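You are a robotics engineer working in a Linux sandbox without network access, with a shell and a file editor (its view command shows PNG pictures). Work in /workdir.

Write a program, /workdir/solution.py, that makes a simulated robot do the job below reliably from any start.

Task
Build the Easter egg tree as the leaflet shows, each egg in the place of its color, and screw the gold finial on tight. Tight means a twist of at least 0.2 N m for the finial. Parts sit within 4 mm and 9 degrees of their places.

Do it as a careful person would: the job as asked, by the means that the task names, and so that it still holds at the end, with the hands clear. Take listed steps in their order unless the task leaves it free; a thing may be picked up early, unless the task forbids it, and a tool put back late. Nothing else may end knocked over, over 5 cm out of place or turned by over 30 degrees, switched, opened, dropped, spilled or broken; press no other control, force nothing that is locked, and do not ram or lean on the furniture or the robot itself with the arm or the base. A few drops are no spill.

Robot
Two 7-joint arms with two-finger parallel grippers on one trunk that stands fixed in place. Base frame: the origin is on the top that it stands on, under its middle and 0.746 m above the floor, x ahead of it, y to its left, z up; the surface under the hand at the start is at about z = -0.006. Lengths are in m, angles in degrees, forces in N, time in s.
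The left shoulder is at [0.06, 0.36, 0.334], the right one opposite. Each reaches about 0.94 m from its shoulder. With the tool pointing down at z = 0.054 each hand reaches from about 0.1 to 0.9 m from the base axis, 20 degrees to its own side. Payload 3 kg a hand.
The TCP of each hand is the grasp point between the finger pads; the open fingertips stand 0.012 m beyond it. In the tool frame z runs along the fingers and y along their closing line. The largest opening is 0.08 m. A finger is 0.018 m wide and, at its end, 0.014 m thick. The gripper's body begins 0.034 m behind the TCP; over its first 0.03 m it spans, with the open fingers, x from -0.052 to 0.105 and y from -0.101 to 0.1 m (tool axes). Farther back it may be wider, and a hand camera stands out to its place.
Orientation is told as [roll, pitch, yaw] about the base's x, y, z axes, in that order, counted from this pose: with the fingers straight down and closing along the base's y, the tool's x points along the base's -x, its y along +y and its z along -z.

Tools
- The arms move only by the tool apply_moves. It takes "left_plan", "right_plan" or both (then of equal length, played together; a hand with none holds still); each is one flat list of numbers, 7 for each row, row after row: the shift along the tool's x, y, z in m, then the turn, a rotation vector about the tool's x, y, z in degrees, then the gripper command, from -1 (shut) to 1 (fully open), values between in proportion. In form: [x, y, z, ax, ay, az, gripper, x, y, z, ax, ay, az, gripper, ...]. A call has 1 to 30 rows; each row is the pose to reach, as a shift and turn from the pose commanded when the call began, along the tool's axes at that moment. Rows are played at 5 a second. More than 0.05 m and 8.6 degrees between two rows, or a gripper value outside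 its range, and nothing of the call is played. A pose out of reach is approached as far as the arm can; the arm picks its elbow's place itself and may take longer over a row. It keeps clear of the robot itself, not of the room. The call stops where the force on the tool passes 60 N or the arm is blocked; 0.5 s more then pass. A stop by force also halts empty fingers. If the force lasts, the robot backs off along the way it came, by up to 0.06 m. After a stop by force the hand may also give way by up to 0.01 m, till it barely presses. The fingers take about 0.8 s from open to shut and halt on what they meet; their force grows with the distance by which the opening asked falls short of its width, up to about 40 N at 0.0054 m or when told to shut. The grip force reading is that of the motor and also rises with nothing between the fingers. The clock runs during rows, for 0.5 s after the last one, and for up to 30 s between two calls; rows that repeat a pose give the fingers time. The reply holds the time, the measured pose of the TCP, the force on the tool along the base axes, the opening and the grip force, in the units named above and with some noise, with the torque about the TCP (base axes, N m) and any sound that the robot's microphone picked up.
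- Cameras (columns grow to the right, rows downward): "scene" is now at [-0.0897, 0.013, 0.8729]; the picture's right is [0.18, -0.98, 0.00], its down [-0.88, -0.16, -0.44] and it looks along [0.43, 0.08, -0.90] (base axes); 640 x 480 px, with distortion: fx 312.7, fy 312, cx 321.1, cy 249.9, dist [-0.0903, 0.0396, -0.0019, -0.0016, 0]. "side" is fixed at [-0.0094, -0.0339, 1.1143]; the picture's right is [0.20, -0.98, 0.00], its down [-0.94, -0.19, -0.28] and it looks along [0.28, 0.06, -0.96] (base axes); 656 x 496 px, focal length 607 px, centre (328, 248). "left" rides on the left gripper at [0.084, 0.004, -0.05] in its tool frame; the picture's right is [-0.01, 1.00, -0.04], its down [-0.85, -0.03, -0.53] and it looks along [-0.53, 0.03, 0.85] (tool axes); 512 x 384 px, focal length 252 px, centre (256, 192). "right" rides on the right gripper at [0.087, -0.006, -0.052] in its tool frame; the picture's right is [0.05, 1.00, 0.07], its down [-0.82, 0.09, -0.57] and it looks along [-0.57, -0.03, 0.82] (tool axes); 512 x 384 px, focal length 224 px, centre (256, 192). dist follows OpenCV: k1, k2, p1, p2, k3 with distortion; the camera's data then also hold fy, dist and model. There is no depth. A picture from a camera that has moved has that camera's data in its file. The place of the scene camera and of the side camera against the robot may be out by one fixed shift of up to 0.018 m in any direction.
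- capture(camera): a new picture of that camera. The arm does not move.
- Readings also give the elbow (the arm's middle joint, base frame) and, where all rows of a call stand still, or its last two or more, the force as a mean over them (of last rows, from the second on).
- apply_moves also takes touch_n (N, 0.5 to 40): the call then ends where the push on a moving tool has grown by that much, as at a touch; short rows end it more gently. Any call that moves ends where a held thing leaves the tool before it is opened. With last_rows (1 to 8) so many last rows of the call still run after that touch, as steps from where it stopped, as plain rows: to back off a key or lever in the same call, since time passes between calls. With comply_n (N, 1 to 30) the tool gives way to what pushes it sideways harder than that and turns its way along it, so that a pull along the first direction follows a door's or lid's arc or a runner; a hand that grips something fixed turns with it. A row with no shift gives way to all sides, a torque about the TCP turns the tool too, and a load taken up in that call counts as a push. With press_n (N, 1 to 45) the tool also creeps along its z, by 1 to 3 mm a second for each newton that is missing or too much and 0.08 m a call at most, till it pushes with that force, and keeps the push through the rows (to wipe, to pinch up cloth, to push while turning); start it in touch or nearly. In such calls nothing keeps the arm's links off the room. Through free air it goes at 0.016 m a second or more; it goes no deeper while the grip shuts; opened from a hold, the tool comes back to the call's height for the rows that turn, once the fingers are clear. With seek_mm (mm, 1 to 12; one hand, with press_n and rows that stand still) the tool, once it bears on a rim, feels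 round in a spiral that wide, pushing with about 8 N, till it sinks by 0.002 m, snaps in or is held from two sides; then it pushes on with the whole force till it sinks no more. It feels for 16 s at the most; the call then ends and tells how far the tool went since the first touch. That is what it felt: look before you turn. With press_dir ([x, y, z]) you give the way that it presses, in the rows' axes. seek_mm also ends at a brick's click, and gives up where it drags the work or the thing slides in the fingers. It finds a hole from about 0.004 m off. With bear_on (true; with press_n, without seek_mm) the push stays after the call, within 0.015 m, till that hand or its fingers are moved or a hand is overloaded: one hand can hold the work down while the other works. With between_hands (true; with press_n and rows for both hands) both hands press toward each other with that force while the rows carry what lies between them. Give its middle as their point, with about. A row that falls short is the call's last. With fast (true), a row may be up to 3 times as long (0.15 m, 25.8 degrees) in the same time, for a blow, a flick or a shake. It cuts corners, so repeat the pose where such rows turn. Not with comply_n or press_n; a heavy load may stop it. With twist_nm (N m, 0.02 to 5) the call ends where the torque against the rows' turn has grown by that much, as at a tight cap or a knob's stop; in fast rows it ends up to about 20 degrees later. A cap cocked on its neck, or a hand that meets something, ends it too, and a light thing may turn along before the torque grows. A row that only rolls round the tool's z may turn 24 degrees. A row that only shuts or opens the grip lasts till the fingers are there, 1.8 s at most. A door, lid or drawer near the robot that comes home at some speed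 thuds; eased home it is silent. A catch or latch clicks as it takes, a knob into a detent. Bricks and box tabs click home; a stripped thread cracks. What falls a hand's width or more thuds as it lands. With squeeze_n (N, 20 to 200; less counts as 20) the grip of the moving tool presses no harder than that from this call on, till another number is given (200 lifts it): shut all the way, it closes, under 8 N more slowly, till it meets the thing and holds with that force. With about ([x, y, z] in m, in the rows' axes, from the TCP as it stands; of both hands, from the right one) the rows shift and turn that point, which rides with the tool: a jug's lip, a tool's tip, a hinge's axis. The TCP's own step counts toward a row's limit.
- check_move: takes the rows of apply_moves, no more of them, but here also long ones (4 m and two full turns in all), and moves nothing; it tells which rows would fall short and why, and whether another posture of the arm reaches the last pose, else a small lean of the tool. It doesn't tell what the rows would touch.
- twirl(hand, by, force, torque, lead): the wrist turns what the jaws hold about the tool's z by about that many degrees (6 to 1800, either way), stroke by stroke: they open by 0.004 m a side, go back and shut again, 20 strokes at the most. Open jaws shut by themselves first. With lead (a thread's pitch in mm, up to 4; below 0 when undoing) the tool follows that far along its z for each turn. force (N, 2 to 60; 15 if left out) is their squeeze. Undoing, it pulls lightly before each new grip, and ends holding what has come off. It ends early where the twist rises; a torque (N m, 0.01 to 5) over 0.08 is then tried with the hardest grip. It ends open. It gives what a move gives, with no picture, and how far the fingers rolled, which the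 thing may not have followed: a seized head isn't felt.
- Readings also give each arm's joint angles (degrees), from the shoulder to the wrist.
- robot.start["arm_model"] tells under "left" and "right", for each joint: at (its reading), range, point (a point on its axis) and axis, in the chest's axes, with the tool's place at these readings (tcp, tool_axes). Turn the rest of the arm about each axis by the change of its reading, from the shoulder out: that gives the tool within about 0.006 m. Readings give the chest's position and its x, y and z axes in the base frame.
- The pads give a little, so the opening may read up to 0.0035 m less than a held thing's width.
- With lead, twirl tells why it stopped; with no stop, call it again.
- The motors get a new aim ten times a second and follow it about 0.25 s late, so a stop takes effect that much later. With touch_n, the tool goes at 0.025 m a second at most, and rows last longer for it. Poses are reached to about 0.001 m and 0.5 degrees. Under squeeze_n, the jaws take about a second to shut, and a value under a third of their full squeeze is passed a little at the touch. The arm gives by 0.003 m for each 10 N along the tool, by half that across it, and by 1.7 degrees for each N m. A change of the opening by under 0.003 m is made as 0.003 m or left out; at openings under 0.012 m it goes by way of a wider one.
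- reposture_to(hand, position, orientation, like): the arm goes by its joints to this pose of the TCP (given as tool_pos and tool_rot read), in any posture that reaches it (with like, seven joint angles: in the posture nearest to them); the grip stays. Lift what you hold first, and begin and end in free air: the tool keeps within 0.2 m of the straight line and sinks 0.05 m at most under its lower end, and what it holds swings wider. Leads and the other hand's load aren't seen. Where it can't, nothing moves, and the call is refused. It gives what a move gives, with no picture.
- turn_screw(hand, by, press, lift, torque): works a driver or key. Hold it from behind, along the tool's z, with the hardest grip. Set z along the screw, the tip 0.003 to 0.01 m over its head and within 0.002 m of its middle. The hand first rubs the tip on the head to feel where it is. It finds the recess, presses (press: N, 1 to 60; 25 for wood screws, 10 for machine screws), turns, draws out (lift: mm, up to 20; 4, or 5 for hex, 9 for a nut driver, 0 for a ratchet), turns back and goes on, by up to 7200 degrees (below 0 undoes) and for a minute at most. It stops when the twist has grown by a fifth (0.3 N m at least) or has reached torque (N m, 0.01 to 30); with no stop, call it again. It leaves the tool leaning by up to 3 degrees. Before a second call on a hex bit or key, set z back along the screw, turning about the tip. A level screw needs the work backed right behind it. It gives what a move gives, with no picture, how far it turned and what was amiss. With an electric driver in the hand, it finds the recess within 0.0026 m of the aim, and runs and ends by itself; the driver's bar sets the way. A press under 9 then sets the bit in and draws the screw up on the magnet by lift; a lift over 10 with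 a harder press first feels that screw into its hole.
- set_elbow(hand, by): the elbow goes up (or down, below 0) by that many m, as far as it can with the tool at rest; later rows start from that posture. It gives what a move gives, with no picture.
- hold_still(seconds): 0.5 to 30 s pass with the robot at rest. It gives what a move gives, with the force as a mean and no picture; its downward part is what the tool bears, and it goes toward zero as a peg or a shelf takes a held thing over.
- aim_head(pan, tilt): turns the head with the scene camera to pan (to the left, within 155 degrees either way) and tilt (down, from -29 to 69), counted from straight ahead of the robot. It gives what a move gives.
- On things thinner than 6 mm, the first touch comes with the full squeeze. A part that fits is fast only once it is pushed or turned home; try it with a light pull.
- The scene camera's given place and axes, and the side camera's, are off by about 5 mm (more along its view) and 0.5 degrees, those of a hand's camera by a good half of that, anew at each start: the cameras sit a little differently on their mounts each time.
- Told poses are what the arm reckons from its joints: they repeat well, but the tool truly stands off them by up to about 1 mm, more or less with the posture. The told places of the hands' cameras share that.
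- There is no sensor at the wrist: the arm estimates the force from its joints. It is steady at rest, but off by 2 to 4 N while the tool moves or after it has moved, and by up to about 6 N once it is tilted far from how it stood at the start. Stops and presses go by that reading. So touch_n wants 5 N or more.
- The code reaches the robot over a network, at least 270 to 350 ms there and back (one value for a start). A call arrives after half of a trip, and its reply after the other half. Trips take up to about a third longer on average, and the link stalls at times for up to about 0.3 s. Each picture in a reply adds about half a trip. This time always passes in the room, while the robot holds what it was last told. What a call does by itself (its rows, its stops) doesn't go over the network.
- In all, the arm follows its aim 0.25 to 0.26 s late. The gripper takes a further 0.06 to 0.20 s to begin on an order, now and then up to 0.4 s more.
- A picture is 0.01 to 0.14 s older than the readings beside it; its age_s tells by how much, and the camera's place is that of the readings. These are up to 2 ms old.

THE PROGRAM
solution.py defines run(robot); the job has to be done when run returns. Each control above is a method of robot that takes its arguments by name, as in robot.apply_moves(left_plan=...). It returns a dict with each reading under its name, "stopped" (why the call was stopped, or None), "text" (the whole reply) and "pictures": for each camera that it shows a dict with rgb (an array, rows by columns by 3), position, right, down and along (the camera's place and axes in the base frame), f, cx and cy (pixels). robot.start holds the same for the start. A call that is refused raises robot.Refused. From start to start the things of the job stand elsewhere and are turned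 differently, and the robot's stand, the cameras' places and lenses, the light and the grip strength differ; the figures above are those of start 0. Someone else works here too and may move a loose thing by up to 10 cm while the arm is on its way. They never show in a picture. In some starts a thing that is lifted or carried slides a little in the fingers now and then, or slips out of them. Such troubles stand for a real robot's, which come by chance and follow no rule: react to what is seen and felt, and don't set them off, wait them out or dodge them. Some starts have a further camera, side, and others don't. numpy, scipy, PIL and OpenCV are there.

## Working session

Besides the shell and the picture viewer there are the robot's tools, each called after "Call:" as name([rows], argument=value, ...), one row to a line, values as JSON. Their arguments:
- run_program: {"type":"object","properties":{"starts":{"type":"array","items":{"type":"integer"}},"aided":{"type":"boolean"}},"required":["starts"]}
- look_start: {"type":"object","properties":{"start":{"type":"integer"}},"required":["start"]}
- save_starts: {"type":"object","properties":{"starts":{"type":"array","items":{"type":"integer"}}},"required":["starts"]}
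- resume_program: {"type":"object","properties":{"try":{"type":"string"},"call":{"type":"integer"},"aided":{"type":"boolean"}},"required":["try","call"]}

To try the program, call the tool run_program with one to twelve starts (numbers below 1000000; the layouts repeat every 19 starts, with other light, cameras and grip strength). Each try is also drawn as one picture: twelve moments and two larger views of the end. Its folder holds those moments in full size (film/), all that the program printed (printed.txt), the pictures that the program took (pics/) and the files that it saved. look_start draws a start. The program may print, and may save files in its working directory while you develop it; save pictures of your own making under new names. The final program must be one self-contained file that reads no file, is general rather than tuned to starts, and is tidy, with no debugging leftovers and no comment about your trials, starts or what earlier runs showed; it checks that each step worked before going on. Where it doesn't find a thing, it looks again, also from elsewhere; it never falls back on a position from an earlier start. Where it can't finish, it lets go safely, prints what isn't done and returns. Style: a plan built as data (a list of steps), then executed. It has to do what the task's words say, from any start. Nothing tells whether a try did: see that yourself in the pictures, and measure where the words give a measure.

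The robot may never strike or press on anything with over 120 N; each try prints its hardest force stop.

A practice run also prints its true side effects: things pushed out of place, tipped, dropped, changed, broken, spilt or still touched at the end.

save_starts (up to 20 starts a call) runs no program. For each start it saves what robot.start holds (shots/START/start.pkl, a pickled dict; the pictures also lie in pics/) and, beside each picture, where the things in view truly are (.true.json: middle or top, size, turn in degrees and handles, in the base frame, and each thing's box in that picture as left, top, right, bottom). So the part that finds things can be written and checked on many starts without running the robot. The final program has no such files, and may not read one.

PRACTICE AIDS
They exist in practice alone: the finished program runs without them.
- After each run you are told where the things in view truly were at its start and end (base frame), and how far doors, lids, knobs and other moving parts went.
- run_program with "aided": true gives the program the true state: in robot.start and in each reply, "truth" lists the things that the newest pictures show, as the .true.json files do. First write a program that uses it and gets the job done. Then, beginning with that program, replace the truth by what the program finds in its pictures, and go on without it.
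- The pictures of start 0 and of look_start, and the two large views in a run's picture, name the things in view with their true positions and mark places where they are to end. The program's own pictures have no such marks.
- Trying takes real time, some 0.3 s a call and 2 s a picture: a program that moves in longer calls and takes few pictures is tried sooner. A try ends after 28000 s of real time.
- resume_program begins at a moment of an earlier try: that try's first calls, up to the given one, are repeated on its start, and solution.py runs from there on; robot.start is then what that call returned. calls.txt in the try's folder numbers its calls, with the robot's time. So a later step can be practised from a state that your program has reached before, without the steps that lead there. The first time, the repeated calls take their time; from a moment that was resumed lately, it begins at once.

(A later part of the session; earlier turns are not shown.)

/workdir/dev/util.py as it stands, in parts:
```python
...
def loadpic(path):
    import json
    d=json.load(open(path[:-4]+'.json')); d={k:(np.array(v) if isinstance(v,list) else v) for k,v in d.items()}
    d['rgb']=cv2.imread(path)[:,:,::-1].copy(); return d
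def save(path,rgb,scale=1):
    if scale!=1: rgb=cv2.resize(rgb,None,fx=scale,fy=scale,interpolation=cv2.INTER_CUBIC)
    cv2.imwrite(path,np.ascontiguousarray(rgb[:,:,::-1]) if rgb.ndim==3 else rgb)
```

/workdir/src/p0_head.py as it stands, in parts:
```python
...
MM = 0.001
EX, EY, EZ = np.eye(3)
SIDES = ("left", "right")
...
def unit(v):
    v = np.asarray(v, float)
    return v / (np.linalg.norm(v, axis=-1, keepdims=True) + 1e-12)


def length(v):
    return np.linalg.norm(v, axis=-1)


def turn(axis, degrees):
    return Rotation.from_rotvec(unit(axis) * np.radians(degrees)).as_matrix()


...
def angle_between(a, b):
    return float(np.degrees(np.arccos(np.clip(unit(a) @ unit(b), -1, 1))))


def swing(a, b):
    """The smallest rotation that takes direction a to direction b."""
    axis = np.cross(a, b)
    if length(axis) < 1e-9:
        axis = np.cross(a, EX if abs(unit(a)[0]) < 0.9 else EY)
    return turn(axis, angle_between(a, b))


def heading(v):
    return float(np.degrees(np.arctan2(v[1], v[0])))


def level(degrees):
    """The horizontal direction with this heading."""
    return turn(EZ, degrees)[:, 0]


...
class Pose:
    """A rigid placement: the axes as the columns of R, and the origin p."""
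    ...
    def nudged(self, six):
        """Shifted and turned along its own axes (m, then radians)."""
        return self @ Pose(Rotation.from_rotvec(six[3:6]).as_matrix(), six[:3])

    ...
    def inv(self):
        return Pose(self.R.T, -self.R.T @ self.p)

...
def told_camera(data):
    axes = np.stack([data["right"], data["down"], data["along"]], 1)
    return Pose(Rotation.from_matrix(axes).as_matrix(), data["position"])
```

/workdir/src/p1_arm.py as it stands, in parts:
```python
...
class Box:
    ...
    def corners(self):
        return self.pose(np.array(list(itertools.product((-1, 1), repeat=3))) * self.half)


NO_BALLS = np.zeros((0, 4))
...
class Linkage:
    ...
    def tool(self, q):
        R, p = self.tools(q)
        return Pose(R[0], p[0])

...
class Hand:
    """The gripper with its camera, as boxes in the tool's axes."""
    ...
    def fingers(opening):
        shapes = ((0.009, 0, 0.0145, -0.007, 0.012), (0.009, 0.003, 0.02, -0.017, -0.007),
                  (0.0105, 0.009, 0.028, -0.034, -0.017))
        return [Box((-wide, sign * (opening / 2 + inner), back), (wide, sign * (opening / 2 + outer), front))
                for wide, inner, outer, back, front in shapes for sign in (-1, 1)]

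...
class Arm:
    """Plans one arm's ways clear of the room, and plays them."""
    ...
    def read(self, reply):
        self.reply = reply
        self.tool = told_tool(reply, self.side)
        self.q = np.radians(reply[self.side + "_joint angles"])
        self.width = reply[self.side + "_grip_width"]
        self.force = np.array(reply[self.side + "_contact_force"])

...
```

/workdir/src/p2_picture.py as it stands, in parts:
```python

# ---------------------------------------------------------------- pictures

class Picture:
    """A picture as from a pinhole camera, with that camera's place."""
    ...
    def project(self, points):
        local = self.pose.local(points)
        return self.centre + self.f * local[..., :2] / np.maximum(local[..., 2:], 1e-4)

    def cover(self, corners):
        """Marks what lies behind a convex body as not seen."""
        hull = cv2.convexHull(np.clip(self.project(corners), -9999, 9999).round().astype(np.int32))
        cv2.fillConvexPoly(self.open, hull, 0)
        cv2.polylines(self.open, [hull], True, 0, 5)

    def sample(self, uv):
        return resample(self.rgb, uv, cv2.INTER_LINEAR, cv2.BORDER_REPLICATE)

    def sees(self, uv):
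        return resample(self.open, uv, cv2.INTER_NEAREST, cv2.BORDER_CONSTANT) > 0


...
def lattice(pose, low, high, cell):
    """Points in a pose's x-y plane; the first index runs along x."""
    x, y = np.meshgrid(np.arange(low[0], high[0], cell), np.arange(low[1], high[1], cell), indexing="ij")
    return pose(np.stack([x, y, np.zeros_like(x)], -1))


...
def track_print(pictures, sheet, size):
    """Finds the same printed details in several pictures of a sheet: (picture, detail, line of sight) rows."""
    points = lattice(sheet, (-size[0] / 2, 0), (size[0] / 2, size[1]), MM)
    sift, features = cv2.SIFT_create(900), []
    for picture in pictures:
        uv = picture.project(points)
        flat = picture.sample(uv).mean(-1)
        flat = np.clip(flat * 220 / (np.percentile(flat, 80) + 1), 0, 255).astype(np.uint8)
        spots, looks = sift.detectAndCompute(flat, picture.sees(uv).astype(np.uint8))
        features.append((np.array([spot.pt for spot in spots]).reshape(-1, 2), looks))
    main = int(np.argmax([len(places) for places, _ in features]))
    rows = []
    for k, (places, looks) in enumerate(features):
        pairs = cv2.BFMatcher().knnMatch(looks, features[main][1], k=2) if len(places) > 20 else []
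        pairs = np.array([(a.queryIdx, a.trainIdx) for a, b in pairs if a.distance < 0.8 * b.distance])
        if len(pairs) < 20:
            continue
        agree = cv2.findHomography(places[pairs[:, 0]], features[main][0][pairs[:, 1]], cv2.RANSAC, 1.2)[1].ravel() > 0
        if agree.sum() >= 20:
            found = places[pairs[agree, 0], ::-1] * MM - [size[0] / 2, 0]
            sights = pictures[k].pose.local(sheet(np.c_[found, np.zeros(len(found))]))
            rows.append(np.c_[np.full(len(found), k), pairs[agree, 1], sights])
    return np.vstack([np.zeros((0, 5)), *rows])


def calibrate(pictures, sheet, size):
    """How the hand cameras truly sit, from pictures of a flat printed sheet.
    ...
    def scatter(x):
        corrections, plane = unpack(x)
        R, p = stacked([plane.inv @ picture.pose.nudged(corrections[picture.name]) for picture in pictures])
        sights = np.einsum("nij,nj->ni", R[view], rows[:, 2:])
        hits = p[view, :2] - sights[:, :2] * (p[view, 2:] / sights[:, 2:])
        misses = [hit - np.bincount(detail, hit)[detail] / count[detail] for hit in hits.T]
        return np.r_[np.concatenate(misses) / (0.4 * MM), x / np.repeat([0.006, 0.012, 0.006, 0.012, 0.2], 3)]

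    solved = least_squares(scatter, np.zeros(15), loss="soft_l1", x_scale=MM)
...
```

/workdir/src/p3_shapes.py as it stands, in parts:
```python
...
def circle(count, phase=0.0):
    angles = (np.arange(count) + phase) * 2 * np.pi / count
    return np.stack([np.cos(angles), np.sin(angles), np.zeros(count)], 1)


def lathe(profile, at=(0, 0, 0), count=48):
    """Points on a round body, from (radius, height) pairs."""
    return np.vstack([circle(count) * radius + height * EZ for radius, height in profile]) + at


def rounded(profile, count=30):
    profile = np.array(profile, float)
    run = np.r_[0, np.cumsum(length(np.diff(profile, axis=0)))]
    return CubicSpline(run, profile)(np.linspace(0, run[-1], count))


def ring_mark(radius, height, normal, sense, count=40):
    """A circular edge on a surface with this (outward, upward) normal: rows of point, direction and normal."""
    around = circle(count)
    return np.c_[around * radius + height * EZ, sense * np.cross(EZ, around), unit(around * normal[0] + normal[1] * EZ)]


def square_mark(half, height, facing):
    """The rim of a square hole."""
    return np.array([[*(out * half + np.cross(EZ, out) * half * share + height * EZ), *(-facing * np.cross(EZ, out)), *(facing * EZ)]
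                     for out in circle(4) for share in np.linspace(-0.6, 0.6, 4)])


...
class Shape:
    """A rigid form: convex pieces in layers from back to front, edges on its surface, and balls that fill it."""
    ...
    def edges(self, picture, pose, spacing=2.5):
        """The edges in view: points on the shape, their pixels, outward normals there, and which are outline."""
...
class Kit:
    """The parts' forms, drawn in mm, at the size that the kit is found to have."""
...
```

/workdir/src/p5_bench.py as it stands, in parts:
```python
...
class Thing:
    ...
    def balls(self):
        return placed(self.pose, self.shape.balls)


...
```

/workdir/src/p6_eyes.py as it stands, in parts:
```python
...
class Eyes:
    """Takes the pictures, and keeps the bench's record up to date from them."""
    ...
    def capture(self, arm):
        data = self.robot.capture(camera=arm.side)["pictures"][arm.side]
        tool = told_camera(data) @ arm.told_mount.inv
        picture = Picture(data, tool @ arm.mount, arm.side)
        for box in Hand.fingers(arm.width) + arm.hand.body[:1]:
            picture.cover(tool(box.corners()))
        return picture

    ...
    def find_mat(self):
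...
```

View /workdir/view/a.png

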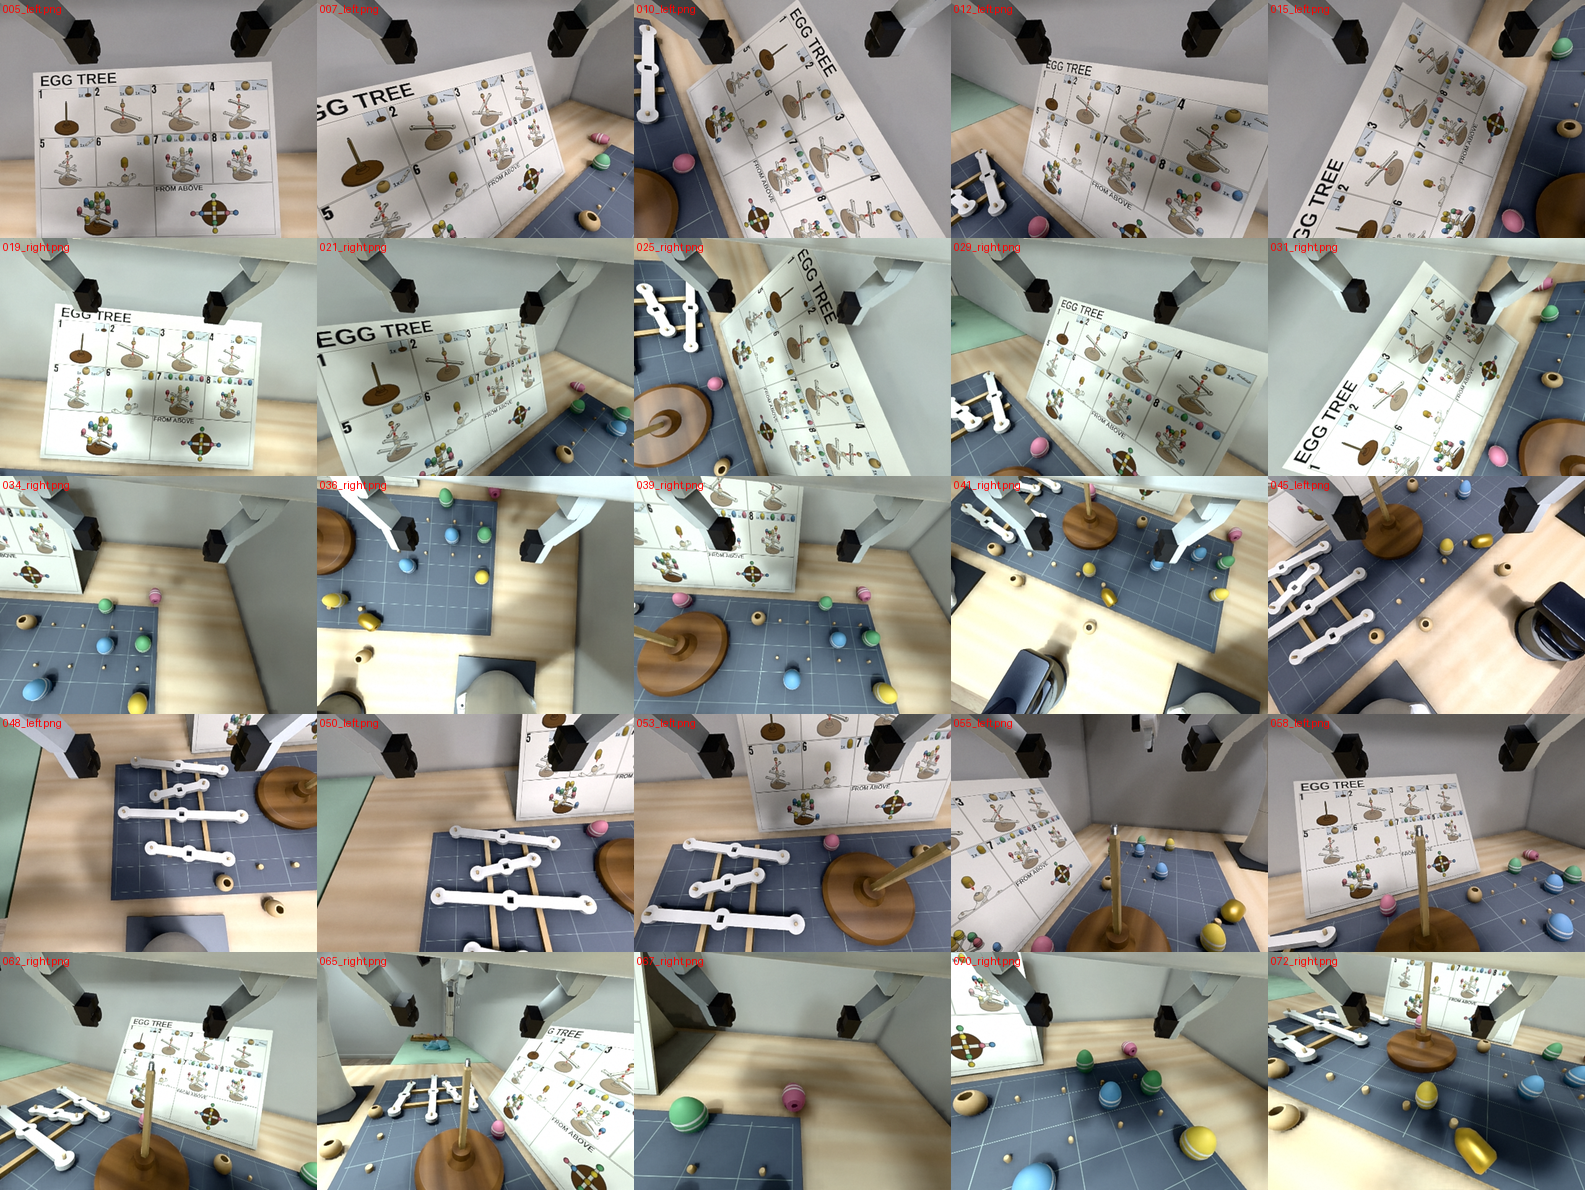

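```bash
cd /workdir && python - <<'E'
s=open('src/p2_picture.py').read()
s=s.replace('''        misses = [hit - np.bincount(detail, hit)[detail] / count[detail] for hit in hits.T]
        return np.r_[np.concatenate(misses) / (0.4 * MM), x / np.repeat([0.006, 0.012, 0.006, 0.012, 0.2], 3)]
''','''        misses = [(hit - np.bincount(detail, hit)[detail] / count[detail]) / hit.std() for hit in hits.T]
        return np.r_[np.concatenate(misses) / 0.004, x / np.repeat([0.006, 0.012, 0.006, 0.012, 0.2], 3)]
''')
s=s.replace('''        flat = picture.sample(uv).mean(-1)
        flat = np.clip(flat * 220 / (np.percentile(flat, 80) + 1), 0, 255).astype(np.uint8)
''','''        flat = picture.sample(uv).mean(-1)
        flat = np.clip(flat * 200 / (cv2.blur(flat, (61, 61)) + 1), 0, 255).astype(np.uint8)
''')
open('src/p2_picture.py','w').write(s)
E
cat > dev/off.py <<'E'
import pickle,time,glob,sys
for f in sorted(glob.glob('/workdir/src/p*.py')): exec(compile(open(f).read(),f,'exec'))
from dev.util import save
np.set_printoptions(suppress=True,linewidth=200,precision=3)
class Rb: pass
def load(run):
    D=pickle.load(open(glob.glob(f'/workdir/runs/{run:03d}_*/shots.pkl')[0],'rb')); rb=Rb(); rb.start=D['start']
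    arms=[Arm(rb,s) for s in SIDES]; arms[0].other,arms[1].other=arms[::-1]; E=Eyes(rb,arms)
    def shot(s):
        rb.capture=lambda camera:{'pictures':{camera:s['data']}}
        if s['cam']=='scene': return E.find_mat()
        a=arms[SIDES.index(s['cam'])]; a.width=s['width']; p=E.capture(a); p.tag=s['tag']; p.truth=s['truth']; return p
    shot(D['shots'][0])
    return E,D,shot
def show6(fix): return {k:np.r_[v[:3]*1000,np.degrees(v[3:])].round(2).tolist() for k,v in fix.items()}
E
python - <<'E'
from dev.off import *
E,D,shot=load(17); P=[shot(s) for s in D['shots'][1:]]; B=E.bench
rows=track_print(P,B.sheet,B.SHEET); print(np.bincount(rows[:,0].astype(int)))
for name,idx in (('all',range(22)),('nocal',range(10,22)),('rolls',[2,4,7,9]+list(range(10,22))),('front+rolls',[0,5,2,4,7,9]+list(range(10,22))),('cal',range(10)),('cal+survey',range(18))):
    t=time.time(); fix,d,pl=calibrate([P[i] for i in idx],B.sheet,B.SHEET); print(name,show6(fix),np.array(list(d.values()))*1000,round(time.time()-t,1))
E
```

```text
[900 294 386 288 366 321 291 287 307 291  62   0 114   0   0   0  51 176 188 206 163 162   0  51  42]
all {'left': [-2.1, -0.33, 3.19, 0.21, -0.08, 0.02], 'right': [1.26, 1.0, -4.58, -0.06, 0.07, -0.05]} [0.053 0.053] 1.1
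nocal {'left': [-2.42, -1.78, 3.59, -0.03, -0.12, 0.04], 'right': [0.99, 1.93, -5.01, 0.09, 0.07, -0.05]} [0.249 0.198] 0.6
rolls {'left': [-1.57, -0.51, 2.96, 0.19, -0.16, 0.02], 'right': [1.18, 1.13, -4.71, -0.05, 0.09, -0.07]} [0.078 0.068] 0.8
front+rolls {'left': [-1.96, -0.35, 3.13, 0.2, -0.1, 0.03], 'right': [1.32, 1.04, -4.69, -0.07, 0.08, -0.06]} [0.061 0.065] 1.0
cal {'left': [-2.34, 4.27, -25.56, 0.16, -0.03, -0.12], 'right': [1.39, 5.95, -33.76, -0.06, 0.11, -0.22]} [3.605 3.697] 0.7
cal+survey {'left': [-2.48, -0.28, 3.22, 0.21, -0.0, 0.06], 'right': [1.01, 0.86, -4.44, -0.09, 0.11, -0.03]} [0.068 0.068] 1.0
```

```bash
cd /workdir && cat > src/p4_fit.py <<'E'

# ---------------------------------------------------------------- fitting a shape to pictures

def tint(rgb):
    """A colour without its brightness: a point in a plane, with grey at the origin. White is 1 in rgb."""
    return rgb @ np.array([[1, 0], [-0.5, 0.866], [-0.5, -0.866]], np.float32) / (rgb.sum(-1, keepdims=True) + 0.08)


def likeness(tints, colour):
    return np.exp(-0.5 * ((tints - colour) ** 2).sum(-1) / (0.05 + 0.35 * length(colour)) ** 2)


def hidden_by(balls, eye, points):
    """Which points lie behind any of the balls."""
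    if not len(balls) or not len(points):
        return np.zeros(len(points), bool)
    offsets, radii = balls[:, :3] - eye, balls[:, 3]
    along = unit(points - eye) @ offsets.T
    crossed = (offsets ** 2).sum(1) - along ** 2 < radii ** 2
    return (crossed & (along > 0) & (along < length(points - eye)[:, None])).any(1)


class Traces:
    """The edges that the pictures show across a shape's expected edges, within so many pixels."""

    def __init__(self, shape, pose, pictures, reach, colour, hiders):
        steps, rows = np.arange(-np.ceil(reach) - 2, np.ceil(reach) + 2.1, 0.5), []
        for k, picture in enumerate(pictures):
            points, uv, normals, outline = shape.edges(picture, pose)
            clear = ~hidden_by(hiders, picture.pose.p, pose(points))
            points, uv, normals = points[clear], uv[clear], normals[clear]
            across = uv[:, None] + steps[:, None] * normals[:, None]
            colours = sum(picture.sample(across + aside * normals[:, None, ::-1] * [1, -1]) for aside in (-1, 0, 1))
            local = picture.pose.local(pose(points))
            planes = np.c_[normals, -(normals * local[:, :2]).sum(1) / local[:, 2]] @ picture.pose.R.T * picture.f / local[:, 2:]
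            rows.append((points, planes, colours / 3 / picture.white, np.full(len(uv), k), outline[clear]))
        self.points, self.planes, colours, self.view, self.outline = (np.concatenate(part) for part in zip(*rows))
        self.places = pose(self.points)
        slope = length(colours[:, 2:] - colours[:, :-2])
        before, here, after = slope[:, 2:-4], slope[:, 3:-3], slope[:, 4:-2]
        self.offsets = steps[4:-4] + np.clip(0.25 * (after - before) / np.maximum(2 * here - before - after, 1e-9), -0.25, 0.25)
        contrast = here / (0.15 + colours[:, 4:-4].mean(-1))
        self.merits = contrast ** 2 / (contrast ** 2 + 0.1 ** 2) * (here >= before) * (here > after)
        if colour is not None:
            alike = likeness(tint(colours), colour)
            self.merits *= (0.25 + 0.75 * alike[:, 1:-7]) * (1 - 0.5 * alike[:, 7:-1])

    def moved(self, places):
        """How many pixels each edge moves outward when its point goes to a new place."""
        return ((places - self.places) * self.planes).sum(1)

    def pulls(self, places, blur):
        """For each edge, how many pixels off the pictures have it, and how sure that is."""
        misses = self.offsets - self.moved(places)[:, None]
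        weights = self.merits ** 2 * np.exp(-0.5 * (misses / blur[:, None]) ** 2)
        total = weights.sum(1)
        return (weights * misses).sum(1) / (total + 1e-9), total / (total + 0.1)

    def agreement(self, places):
        misses = self.offsets - self.moved(places)[:, None]
        return (self.merits * np.exp(-0.5 * (misses / 0.7) ** 2)).max(1, initial=0)


@dataclass
class Fit:
    pose: Pose
    support: float = 0.0  # the share of the shape's edges that the pictures bear out
    by_view: np.ndarray = None
    count: int = 0
    stretch: float = 1.0


def leeway(shift, degrees, stretch=1e-6):
    """How far a shape may be off: in mm along the three axes, in degrees about them, and in size."""
    return np.r_[np.broadcast_to(shift, 3) * MM, np.radians(np.broadcast_to(degrees, 3)), stretch]


def fit(shape, guess, pictures, spread, colour=None, hiders=NO_BALLS, pivot=None):
    """Moves a shape till its edges lie on those in the pictures; the spread is along and about the pivot's axes."""
    pivot = pivot or Pose(p=guess.p)
    change, pose, blur_share = np.zeros(7), guess, 1.0

    def effects(traces):
        levers = pose(traces.points) - pivot(change[:3])
        return np.c_[traces.planes @ pivot.R, np.cross(levers, traces.planes) @ pivot.R,
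                     (traces.points @ pose.R.T * traces.planes).sum(1)] * spread

    traces = Traces(shape, pose, pictures, 2, colour, hiders) if pictures else None
    for last in (False, False, False, True):
        if traces is None or len(traces.points) < 12:
            return Fit(guess, by_view=np.full(len(pictures), np.nan))
        widest = np.percentile(length(effects(traces)), 90) * blur_share
        traces = Traces(shape, pose, pictures, np.clip(2.2 * widest, 2, 30), colour, hiders)
        for _ in range(5):
            jacobian = effects(traces)
            blur = np.clip(length(jacobian) * blur_share, 0.5, 14)
            misses, sure = traces.pulls(pose(traces.points * (1 + change[6])), blur)
            weighted = jacobian.T * (sure / (4 * blur ** 2))
            change += spread * np.linalg.solve(weighted @ jacobian + np.eye(7), weighted @ misses - change / spread)
            pose = pivot.nudged(change) @ pivot.inv @ guess
            blur_share *= 0.6 if last else 0.84
    agreement = traces.agreement(pose(traces.points * (1 + change[6])))
    counts = np.bincount(traces.view, minlength=len(pictures))
    by_view = np.bincount(traces.view, agreement, len(pictures)) / np.where(counts < 10, np.nan, counts)
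    return Fit(pose, agreement.sum() / max(len(agreement), 12), by_view, len(agreement), 1 + change[6])

E
cat >> dev/off.py <<'E'
def whites(P,sheet):
    out={}
    g=lattice(sheet,(-0.19,0.02),(0.19,0.28),0.006)
    for s in SIDES:
        c=np.vstack([p.sample(p.project(g))[p.sees(p.project(g))] for p in P if p.name==s]); c=c[(c.max(1)<245)&(c.min(1)>60)]
        out[s]=255*np.median(c/c.mean(1,keepdims=True),axis=0)
    return out
def ready(run):
    E,D,shot=load(run); P=[shot(s) for s in D['shots'][1:]]; B=E.bench
    fix,d,pl=calibrate([p for p in P if p.tag!='close'],B.sheet,B.SHEET); B.sheet=pl; W=whites(P,pl)
    for a in E.arms: a.mount=a.told_mount.nudged(fix[a.side])
    P=[shot(s) for s in D['shots'][1:]]
    for p in P: p.white=W[p.name]
    return E,D,P
def crop(p,shape,pose,size=300,stretch=1,at=None,half=None,hiders=NO_BALLS):
    pts,uv,n,o=shape.edges(p,pose,4); k=~hidden_by(hiders,p.pose.p,pose(pts)); pts,n,o=pts[k],n[k],o[k]; uv=p.project(pose(pts*stretch))
    if len(uv)<3: return np.zeros((size,size,3),np.uint8)
    c=(uv.min(0)+uv.max(0))/2 if at is None else p.project(pose(at)); h=half or np.ptp(uv,axis=0).max()*0.58+3; k=size/2/h
    M=np.array([[-k,0,size/2+k*c[0]],[0,-k,size/2+k*c[1]]]); im=np.clip(cv2.warpAffine(p.rgb,M,(size,size),flags=cv2.INTER_CUBIC),0,255).astype(np.uint8)
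    for u,nn,oo in zip(uv@M[:,:2].T+M[:,2],n,o): cv2.circle(im,tuple((u*8).astype(int).tolist()),8,(255,0,0) if oo else (0,255,0),-1,cv2.LINE_AA,3)
    return im
def grid(ims,cols,out='view/a.png'):
    ims=list(ims); ims+=[ims[0]*0]*(-len(ims)%cols); save('/workdir/'+out,np.vstack([np.hstack(ims[k:k+cols]) for k in range(0,len(ims),cols)]))
def seeing(P,pt,n=4):
    ok=[p for p in P if p.sees(p.project(np.array([pt])))[0]]; return sorted(ok,key=lambda p:length(p.pose.p-pt))[:n]
def old():
    import dev.cal0 as c
    out=[]
    for p,l in zip(c.pics,c.LOG):
        q=Picture(l[2],Pose(p.pose.R,p.pose.p),p.side); q.tool=Pose(p.tool.R,p.tool.p); q.tag=l[0]; out.append(q)
    W=whites(out[:16],Pose(c.leaf.R,c.leaf.p))
    for q in out: q.white=W[q.name]
    return out
E
python - <<'E'
from dev.off import *
E,D,P=ready(17); O=old(); K=Kit(0.996); ims=[]
for q in O[:24]+O[38:42]:
    for b in Hand.fingers(0.08): q.cover(q.tool(b.corners()))
A=P+O[:24]+O[38:42]
for sh,pose,sp in ((K.egg,Pose(p=[0.36,-0.131,0.018]),leeway(2,3)),(K.bead,Pose(p=[0.472,-0.049,0.016]),leeway(2,3)),(K.finial,Pose(swing(EZ,level(53)),[0.226,-0.055,0.017]),leeway(2,3)),(K.stand,Pose(turn(EZ,2.2),[0.4,0.08,0.002]),leeway(1,(0.1,.1,2))),(K.branches[3],Pose(turn(EZ,102),[0.421,0.334,0.019]),leeway(1,1))):
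    V=seeing(A,pose.p,5); t=time.time(); f=fit(sh,pose,V,sp); print(sh.kind,f.pose.p*1000,heading(f.pose.x),angle_between(f.pose.z,EZ),f.support,f.by_view,f.count,time.time()-t)
    ims+=[crop(p,sh,f.pose) for p in V]
grid(ims,5)
E
```

```text
egg [ 359.869 -131.484   17.951] -4.106994784445278 4.911014708660903 0.5243385241094325 [0.518 0.569 0.513 0.5   0.507] 568 0.036516427993774414
bead [472.845 -49.422  16.158] 0.052122506430791124 2.4422093827245437 0.21104255345884468 [0.102 0.062 0.086 0.265 0.594] 448 0.028385639190673828
finial [226.033 -56.097  17.232] -32.602547118435304 89.44438522996478 0.5598131035028148 [0.551 0.483 0.684 0.525 0.569] 409 0.026019573211669922
stand [399.919  80.293   4.417] -2.6207652128731382 0.09564292206705356 0.6066749890041968 [0.586 0.554 0.443 0.599 0.755] 1413 0.060038089752197266
branch [421.357 333.851  19.584] 102.39178349128906 0.2289543879198263 0.8434811271452047 [0.859 0.799 0.884 0.835 0.838] 1018 0.06690025329589844
```

View /workdir/view/a.png

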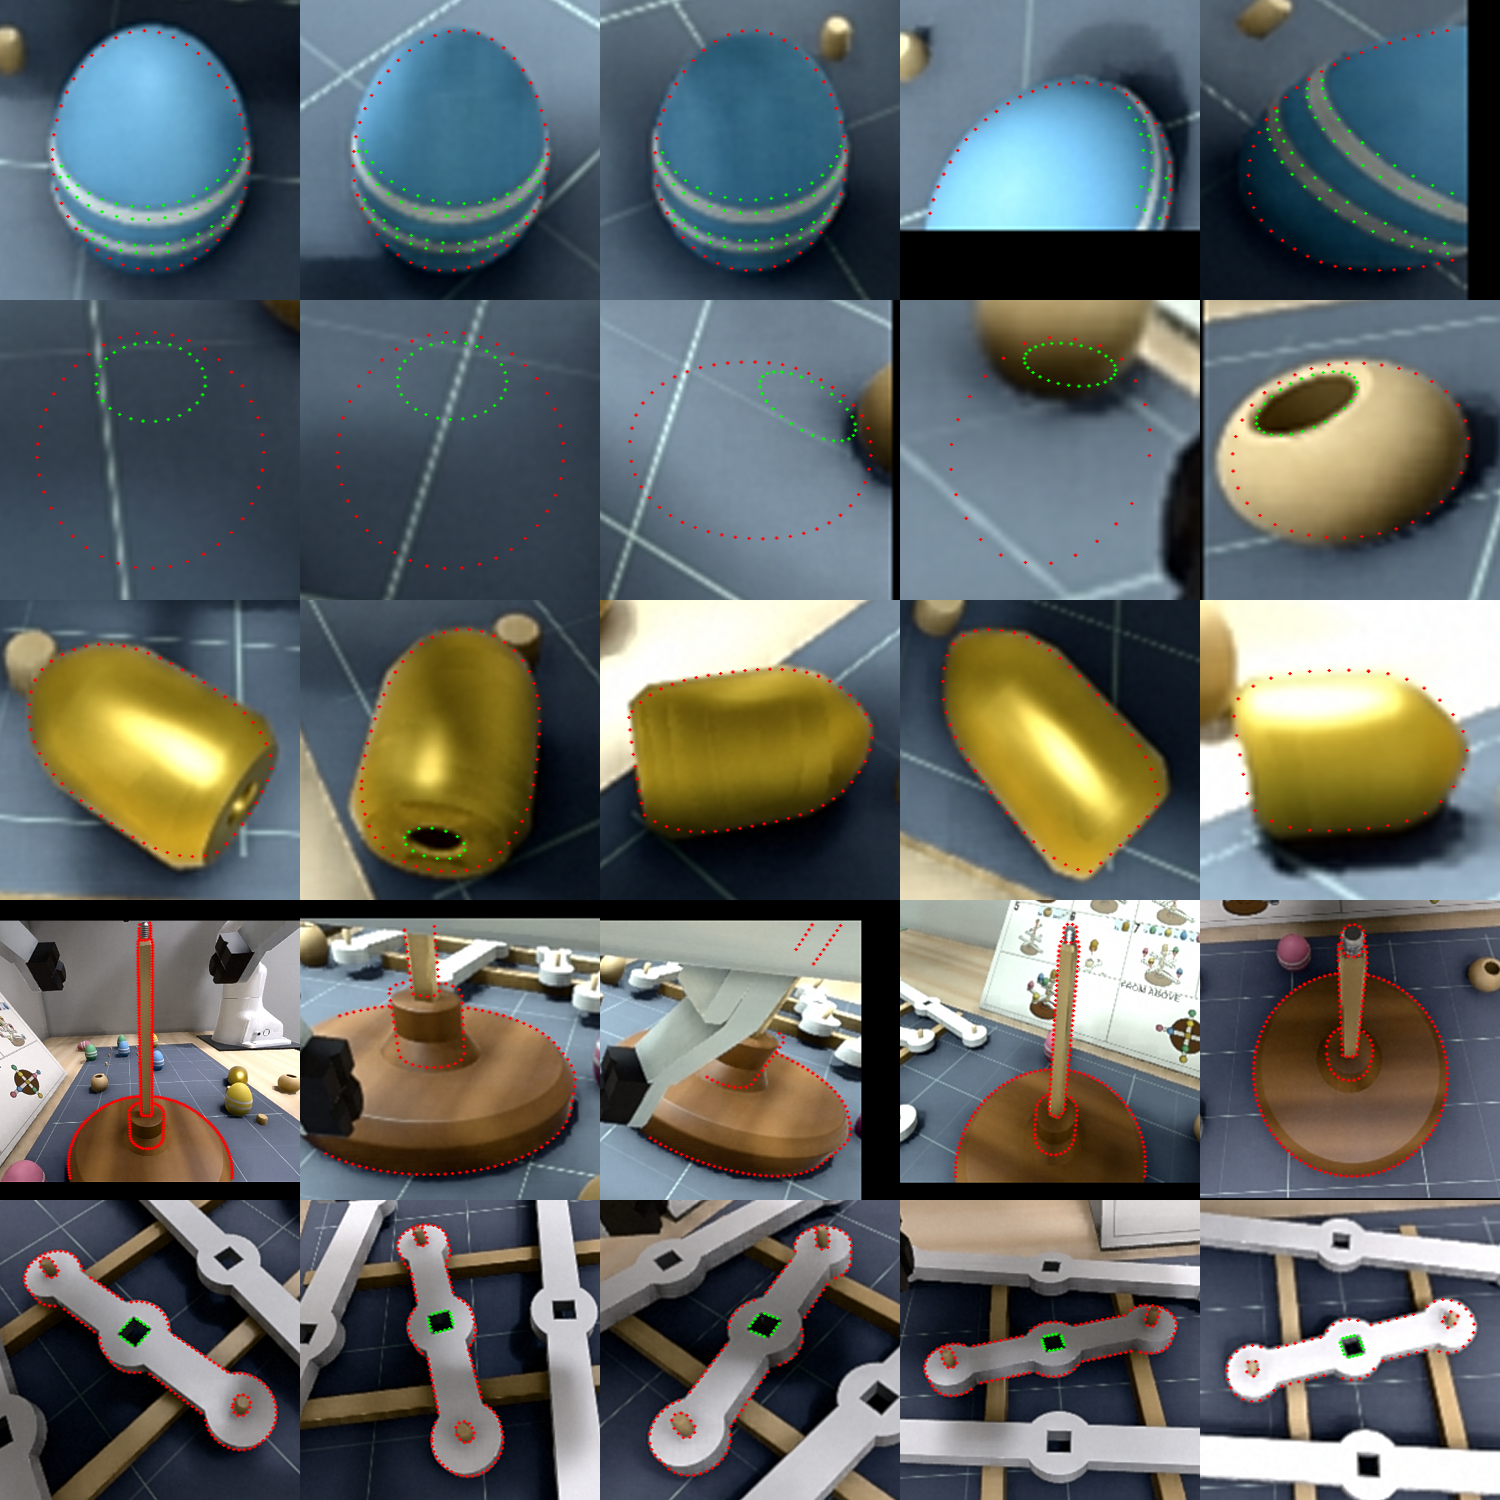

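```bash
cd /workdir && cat > dev/dims.py <<'E'
from dev.off import *
from scipy.spatial import cKDTree
from dev.util import loadpic
E,D,P=ready(17); O=old(); K=Kit(0.996)
def masked(q,w):
    a=E.arms[SIDES.index(q.name)]; q.pose=q.tool@a.mount
    for b in Hand.fingers(w)+a.hand.body[:1]: q.cover(q.tool(b.corners()))
    return q
for i,q in enumerate(O): masked(q,0.08 if i<24 or 38<=i<42 or i in (27,29) else 0.017 if i>42 else 0.03 if i in (25,26,28,30) else 0.045)
def extra(path,w):
    d=loadpic(path); s='left' if 'left' in path else 'right'; q=Picture(d,None,s); q.tool=told_camera(d)@E.arms[SIDES.index(s)].told_mount.inv; q.white=[p for p in P if p.name==s][0].white; return masked(q,w)
def refine(make,x0,sd,cases,rounds=(3,2,1.5,1,1,0.7)):
    """cases: [pose, pictures, spread6]"""
    x=np.array(x0,float); n=len(x); sd=np.broadcast_to(sd,n); y=np.zeros(n+6*len(cases))
    def un(y): return make(x0+y[:n]*sd),[Pose(p=c[0].p).nudged(y[n+6*k:n+6*k+6]*c[2][:6])@Pose(c[0].R) for k,c in enumerate(cases)]
    for blur in rounds:
        sh,poses=un(y); M=[]
        for k,c in enumerate(cases):
            for p in c[1]:
                T=Traces(sh,poses[k],[p],2*blur+1,None,NO_BALLS); pts,uv,nn,o=sh.edges(p,poses[k])
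                if len(uv)<5: continue
                m,s=T.pulls(T.places,np.full(len(uv),blur*0.8)); M.append((k,p,uv+nn*m[:,None],nn,s))
        def res(y):
            sh,poses=un(y); out=[]
            for k,p,t,nn,s in M:
                _,uv,n2,_=sh.edges(p,poses[k],1.0); j=cKDTree(np.c_[uv,n2*3]).query(np.c_[t,nn*3])[1]; out.append(((t-uv[j])*n2[j]).sum(1)*s/0.4)
            return np.concatenate(out+[y])
        def jac(y):
            r0=res(y); return np.stack([(res(y+0.05*e)-r0)/0.05 for e in np.eye(len(y))],1)
        y=least_squares(res,y,jac=jac,loss='cauchy',max_nfev=4).x
    sh,poses=un(y); print('rms',np.median(np.abs(res(y)))*0.4,(x0+y[:n]*sd).round(2).tolist())
    for q in poses: print('  ',q.p*1000,round(heading(q.x),2),round(angle_between(q.z,EZ),2))
    return sh,poses
A=P+O[:24]+O[38:42]
E
python - <<'E'
from dev.dims import *
ims=[]
def mat(x): return Shape('mat',[[Box((-x[0]/2,-x[1]/2,-x[2]),(x[0]/2,x[1]/2,0)).corners()]],[],[],K.mm)
def mat(x): return Shape('mat',[[np.array(list(itertools.product(np.linspace(-x[0]/2,x[0]/2,9),np.linspace(-x[1]/2,x[1]/2,21),(-x[2],0))))]],[],[],K.mm)
sh,ps=refine(mat,np.array([332,820,8.]),2,[[Pose(turn(EZ,2.2),[0.365,0.08,0.002]),P[10:18]+O[8:12],leeway(2,(.01,.01,1))]])
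z0=ps[0].p[2]
def stand(x):
    section = np.array([out * x[0] + np.cross(EZ, out) * aside for out in circle(4) for aside in (-x[1], x[1])])
    post = [section + height * EZ for height in np.linspace(x[2], x[3], 12)] + [x[4]/x[0] * section + x[5] * EZ]
    return Shape('stand',[[lathe([(x[6], 0), (x[6], x[7]), (x[8], x[9])], count=96)], [lathe([(x[10], x[11]), (x[10], x[2])])], [np.vstack(post)],[lathe([(x[12], x[5]), (x[12], x[13]-1.2), (x[12]-1, x[13])])]],[],[],K.mm)
V=P[18:22]+O[8:16]+O[19:21]
sh,ps=refine(stand,np.array([5.2,4,48,192,4.15,197,78,12,71,18,17,35,4,207.]),1,[[Pose(turn(EZ,2.2),[0.3998,0.0806,z0]),V,leeway((1,1,.01),(.01,.01,0.2))]])
for p in (O[12],O[19],P[21],O[9]): ims+=[crop(p,sh,ps[0],375,at=[0,0,0.03],half=110)]
for p in (O[12],P[19],P[21],O[9]): ims+=[crop(p,sh,ps[0],375,at=[0,0,0.195],half=28)]
grid(ims,4)
E
```

```text
rms 0.10936917453365669 [331.26, 822.23, 1.55]
   [364.883  79.091   1.224] 1.75 0.03
rms 0.14247067348805847 [4.41, 4.78, 49.33, 191.8, 3.64, 199.75, 78.14, 16.96, 70.51, 25.18, 16.78, 35.44, 3.91, 206.94]
   [399.907  80.314   0.618] 2.1 0.14
```

View /workdir/view/a.png

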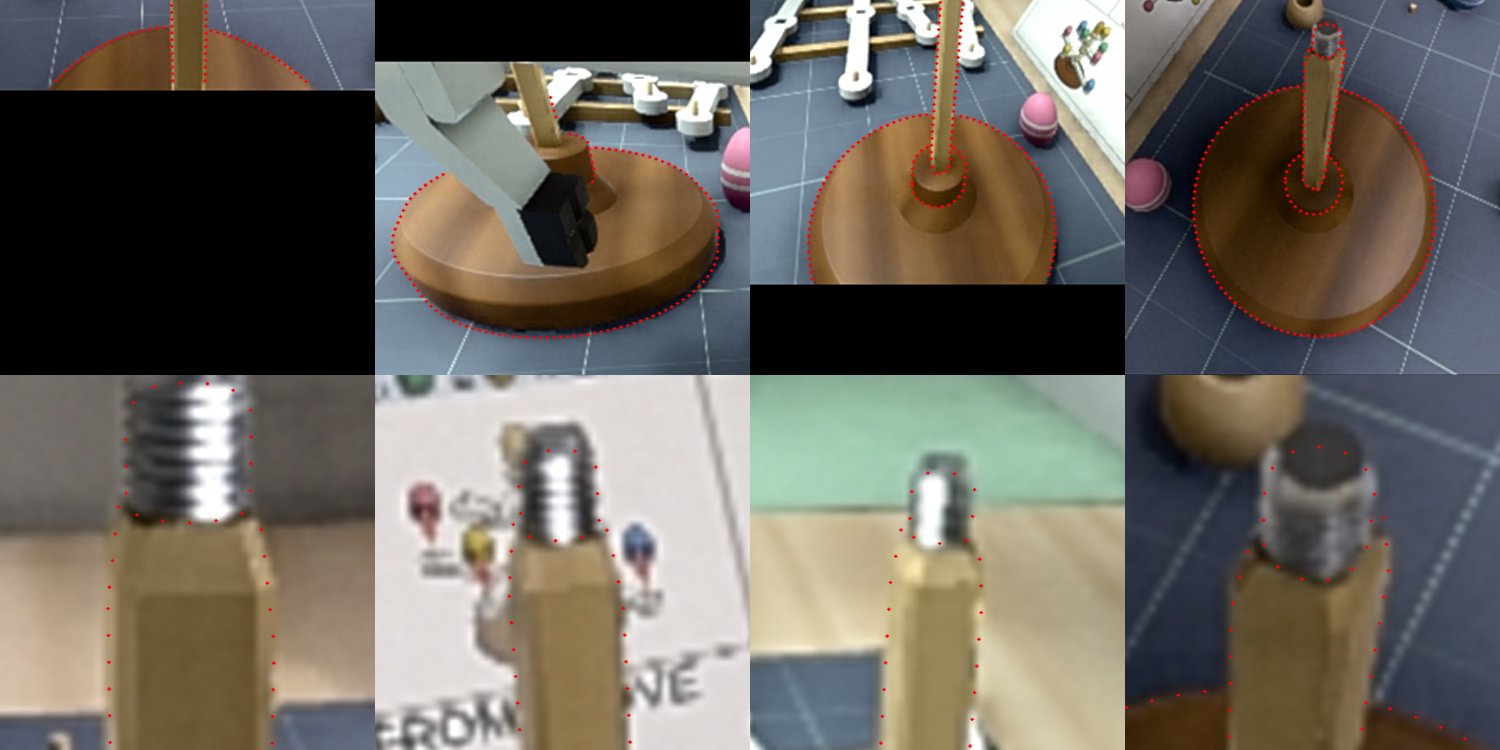

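```bash
cd /workdir && python - <<'E'
s=open('dev/dims.py').read()
s=s.replace("return np.concatenate(out+[y])","r=np.concatenate(out); return np.r_[np.sign(r)*np.sqrt(np.log1p(r*r)),y]").replace("loss='cauchy',max_nfev=4","max_nfev=5")
open('dev/dims.py','w').write(s)
E
python - <<'E'
from dev.dims import *
ims=[]
def mat(x): return Shape('mat',[[np.array(list(itertools.product(np.linspace(-x[0]/2,x[0]/2,9),np.linspace(-x[1]/2,x[1]/2,21),(0,))))]],[],[],K.mm)
sh,ps=refine(mat,np.array([332,820.]),2,[[Pose(turn(EZ,2.2),[0.365,0.08,0.002]),P[10:18]+O[8:12],leeway(2,(.001,.001,1))]])
z0=0.0022
def stand(x):
    section = np.array([out * x[0] + np.cross(EZ, out) * aside for out in circle(4) for aside in (-x[1], x[1])])
    post = [section + height * EZ for height in np.linspace(x[2], x[3], 12)] + [x[4]/x[0] * section + x[5] * EZ]
    return Shape('stand',[[lathe([(x[6], 0), (x[6], x[7]), (x[8], x[9])], count=96)], [lathe([(x[10], x[11]), (x[10], x[2])])], [np.vstack(post)],[lathe([(x[12], x[5]), (x[12], x[13]-1.2), (x[12]-1, x[13])])]],[],[],K.mm)
V=P[18:22]+O[8:16]+O[19:21]
sh,ps=refine(stand,np.array([5,4,48,193.5,4.15,198,78,16,70.5,24,17,34,4,208.]),[.3,.3,1,1,.3,1,1,1,1,1,1,1,.3,1],[[Pose(turn(EZ,2.0),[0.3998,0.0806,z0]),V,leeway((1,1,.001),(.001,.001,0.1))]],(1.5,1,1,.7))
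def egg(x):
    pr=rounded([(x[0],-16),(x[1],-10),(x[2],-4),(x[3],2),(x[4],9),(x[5],17),(x[6],23),(3.5,x[7]),(0,x[8])])
    st=[ring_mark(np.interp(z,*pr.T[::-1]),z,(1,z/35),-s) for z,s in zip(x[9:13],(-1,1,-1,1))]
    return Shape('egg',[[lathe(pr)]],st+[ring_mark(x[13],-16,(0,-1),1,12)],[],K.mm)
c=[[Pose(p=[0.36,-0.131,z0+.016]),[O[i] for i in (21,22,23,24)]+seeing(P,[0.36,-0.131,0.02],2),leeway((1,1,.001),.001)],[Pose(p=[0.269,0.018,z0+.016]),seeing(A,[0.269,0.018,0.02],4),leeway((1,1,.001),.001)],[Pose(p=[0.522,-0.203,z0+.016]),seeing(A,[0.522,-0.203,0.02],2),leeway((1,1,.001),.001)]]
G=O[25].tool.inv@c[0][0]
c+=[[O[30].tool@G,[O[29],O[30]],leeway(1,2)],[O[28].tool@G,[O[27],O[28]],leeway(1,2)]]
sh,ps=refine(egg,np.array([10,13.2,15.2,15.8,14.8,11.8,8,27.2,28,-2,0.4,6.5,8.9,3.4]),1,c)
ims+=[crop(p,sh,ps[k],250) for k,p in ((0,O[24]),(1,c[1][1][0]),(3,O[29]),(3,O[30]),(4,O[27]),(4,O[28]))]
def bead(x): return Shape('bead',[[lathe(rounded([(x[0],-x[4]),(x[1],-8),(x[2],0),(x[5],8),(x[6],x[4])]))]],[ring_mark(x[3],x[4]*u,(0,u),-u,28) for u in (-1,1)],[],K.mm)
R='/workdir/runs/011_start0/pics/'
c=[[Pose(p=[0.218,0.259,z0+.014]),[extra(R+'191_right.png',.05),extra(R+'199_right.png',.03)]+seeing(A,[0.218,0.259,0.02],4),leeway((1,1,.1),.001)],[Pose(p=[0.472,-0.049,z0+.014]),seeing(P,[0.472,-0.049,0.02],4),leeway((1,1,.1),.001)]]
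sh,ps=refine(bead,np.array([8.5,12.9,15,6.7,14,12.9,8.5]),1,c); ims+=[crop(p,sh,ps[0],250) for p in c[0][1]]
def fin(x): return Shape('fin',[[lathe(np.vstack([[(x[0],-18),(x[1],-18+x[2])],rounded([(x[1],x[3]),(x[4],15),(x[5],21),(x[6],25),(0,x[7])],16)]))]],[ring_mark(x[8],-18,(0,-1),1,14)],[],K.mm)
q=np.array([0.225,-0.0575,0.017])
c=[[Pose(swing(EZ,level(56)),q),seeing(A,q,5)+[extra(R+'217_right.png',.045)],leeway(1,2)],[Pose(p=[0.3993,0.0802,0.221]),[extra(R+'255_right.png',.046)],leeway(1,.1)]]
sh,ps=refine(fin,np.array([12,15,3,8,13,9,5,28,5.]),1,c); ims+=[crop(p,sh,ps[0],250) for p in c[0][1][:5]]+[crop(c[1][1][0],sh,ps[1],250)]
def br(x,radius):
    top, ends = x[0] / 2, [(-radius, 0, 0), (radius, 0, 0)]
    bar = np.array(list(itertools.product(np.linspace(-radius, radius, 25), (-x[1], x[1]), (-top, top))))
    discs = [lathe([(size, -top), (size, top)], at) for size, at in zip((x[2],x[2],x[3]), [*ends, (0, 0, 0)])]
    pegs = [lathe([(x[4], top), (x[4], top + x[5]-1.5), (x[6], top + x[5])], at, 24) for at in ends]
    return Shape("branch", [[bar, *discs], pegs], [square_mark(x[7], up * top, up) for up in (-1, 1)], [], K.mm)
for r,y,q in ((126,86,[.361,.333]),(103.5,80,[.488,.333]),(76,80,[.275,.324]),(56,102.4,[.421,.334])):
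    q=np.r_[q,0.0192]; c=[[Pose(turn(EZ,y),q),seeing(A,q,7)+[O[42]],leeway((1,1,.3),(.001,.001,1))]]
    sh,ps=refine(lambda x:br(x,x[8]),np.array([10,9.2,14,15.7,3.1,10,2.1,5.5,r]),.5,c,(2,1,1,.7))
    if r==126: ims+=[crop(O[42],sh,ps[0],250,at=[.126,0,0.005],half=h) for h in (80,30)]
grid(ims,6)
E
```

```text
rms 0.11524947873869103 [331.54, 822.39]
   [364.892  79.017   1.053] 1.76 0.0
rms 0.15994606547209136 [4.92, 4.0, 47.86, 193.9, 3.86, 197.93, 78.12, 15.48, 70.87, 23.35, 16.79, 33.92, 3.85, 208.0]
   [399.834  80.451   2.2  ] 2.01 0.0
rms 0.14136361315767276 [10.33, 13.9, 15.66, 16.01, 15.28, 12.53, 8.89, 27.48, 29.19, -1.03, 1.84, 6.98, 9.81, 3.32]
   [ 359.807 -131.24    18.2  ] -0.0 0.0
   [268.986  18.23   18.2  ] -0.0 0.0
   [ 522.418 -203.247   18.2  ] -0.0 0.0
   [400.063  29.145 357.701] 28.99 1.31
   [400.65   53.385 359.989] 2.74 84.62
rms 0.17484506503810696 [9.17, 13.72, 15.53, 6.55, 13.79, 13.6, 9.47]
   [217.772 258.981  16.098] -0.0 0.0
   [472.625 -48.787  16.241] 0.0 0.0
rms 0.1880589848897023 [12.14, 15.0, 3.97, 8.32, 14.03, 10.64, 6.56, 28.53, 4.92]
   [225.078 -57.552  17.377] -31.57 89.02
   [399.624  80.593 221.234] -0.0 0.02
rms 0.196043810493164 [9.8, 9.13, 14.14, 16.15, 3.05, 9.82, 2.18, 5.42, 126.72]
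   [361.208 332.823  19.43 ] 85.88 0.0
rms 0.12160991958570065 [10.05, 9.07, 14.03, 16.09, 2.92, 10.05, 2.1, 5.44, 103.9]
   [487.928 333.001  19.448] 79.91 0.0
rms 0.18738166582913798 [9.98, 9.12, 14.09, 16.11, 2.89, 10.09, 1.95, 5.41, 76.55]
   [275.527 323.545  19.363] 80.07 0.0
rms 0.1645367474518219 [9.87, 9.19, 14.13, 16.15, 2.91, 9.96, 1.99, 5.37, 56.23]
   [421.334 333.617  19.545] 102.43 0.0
```

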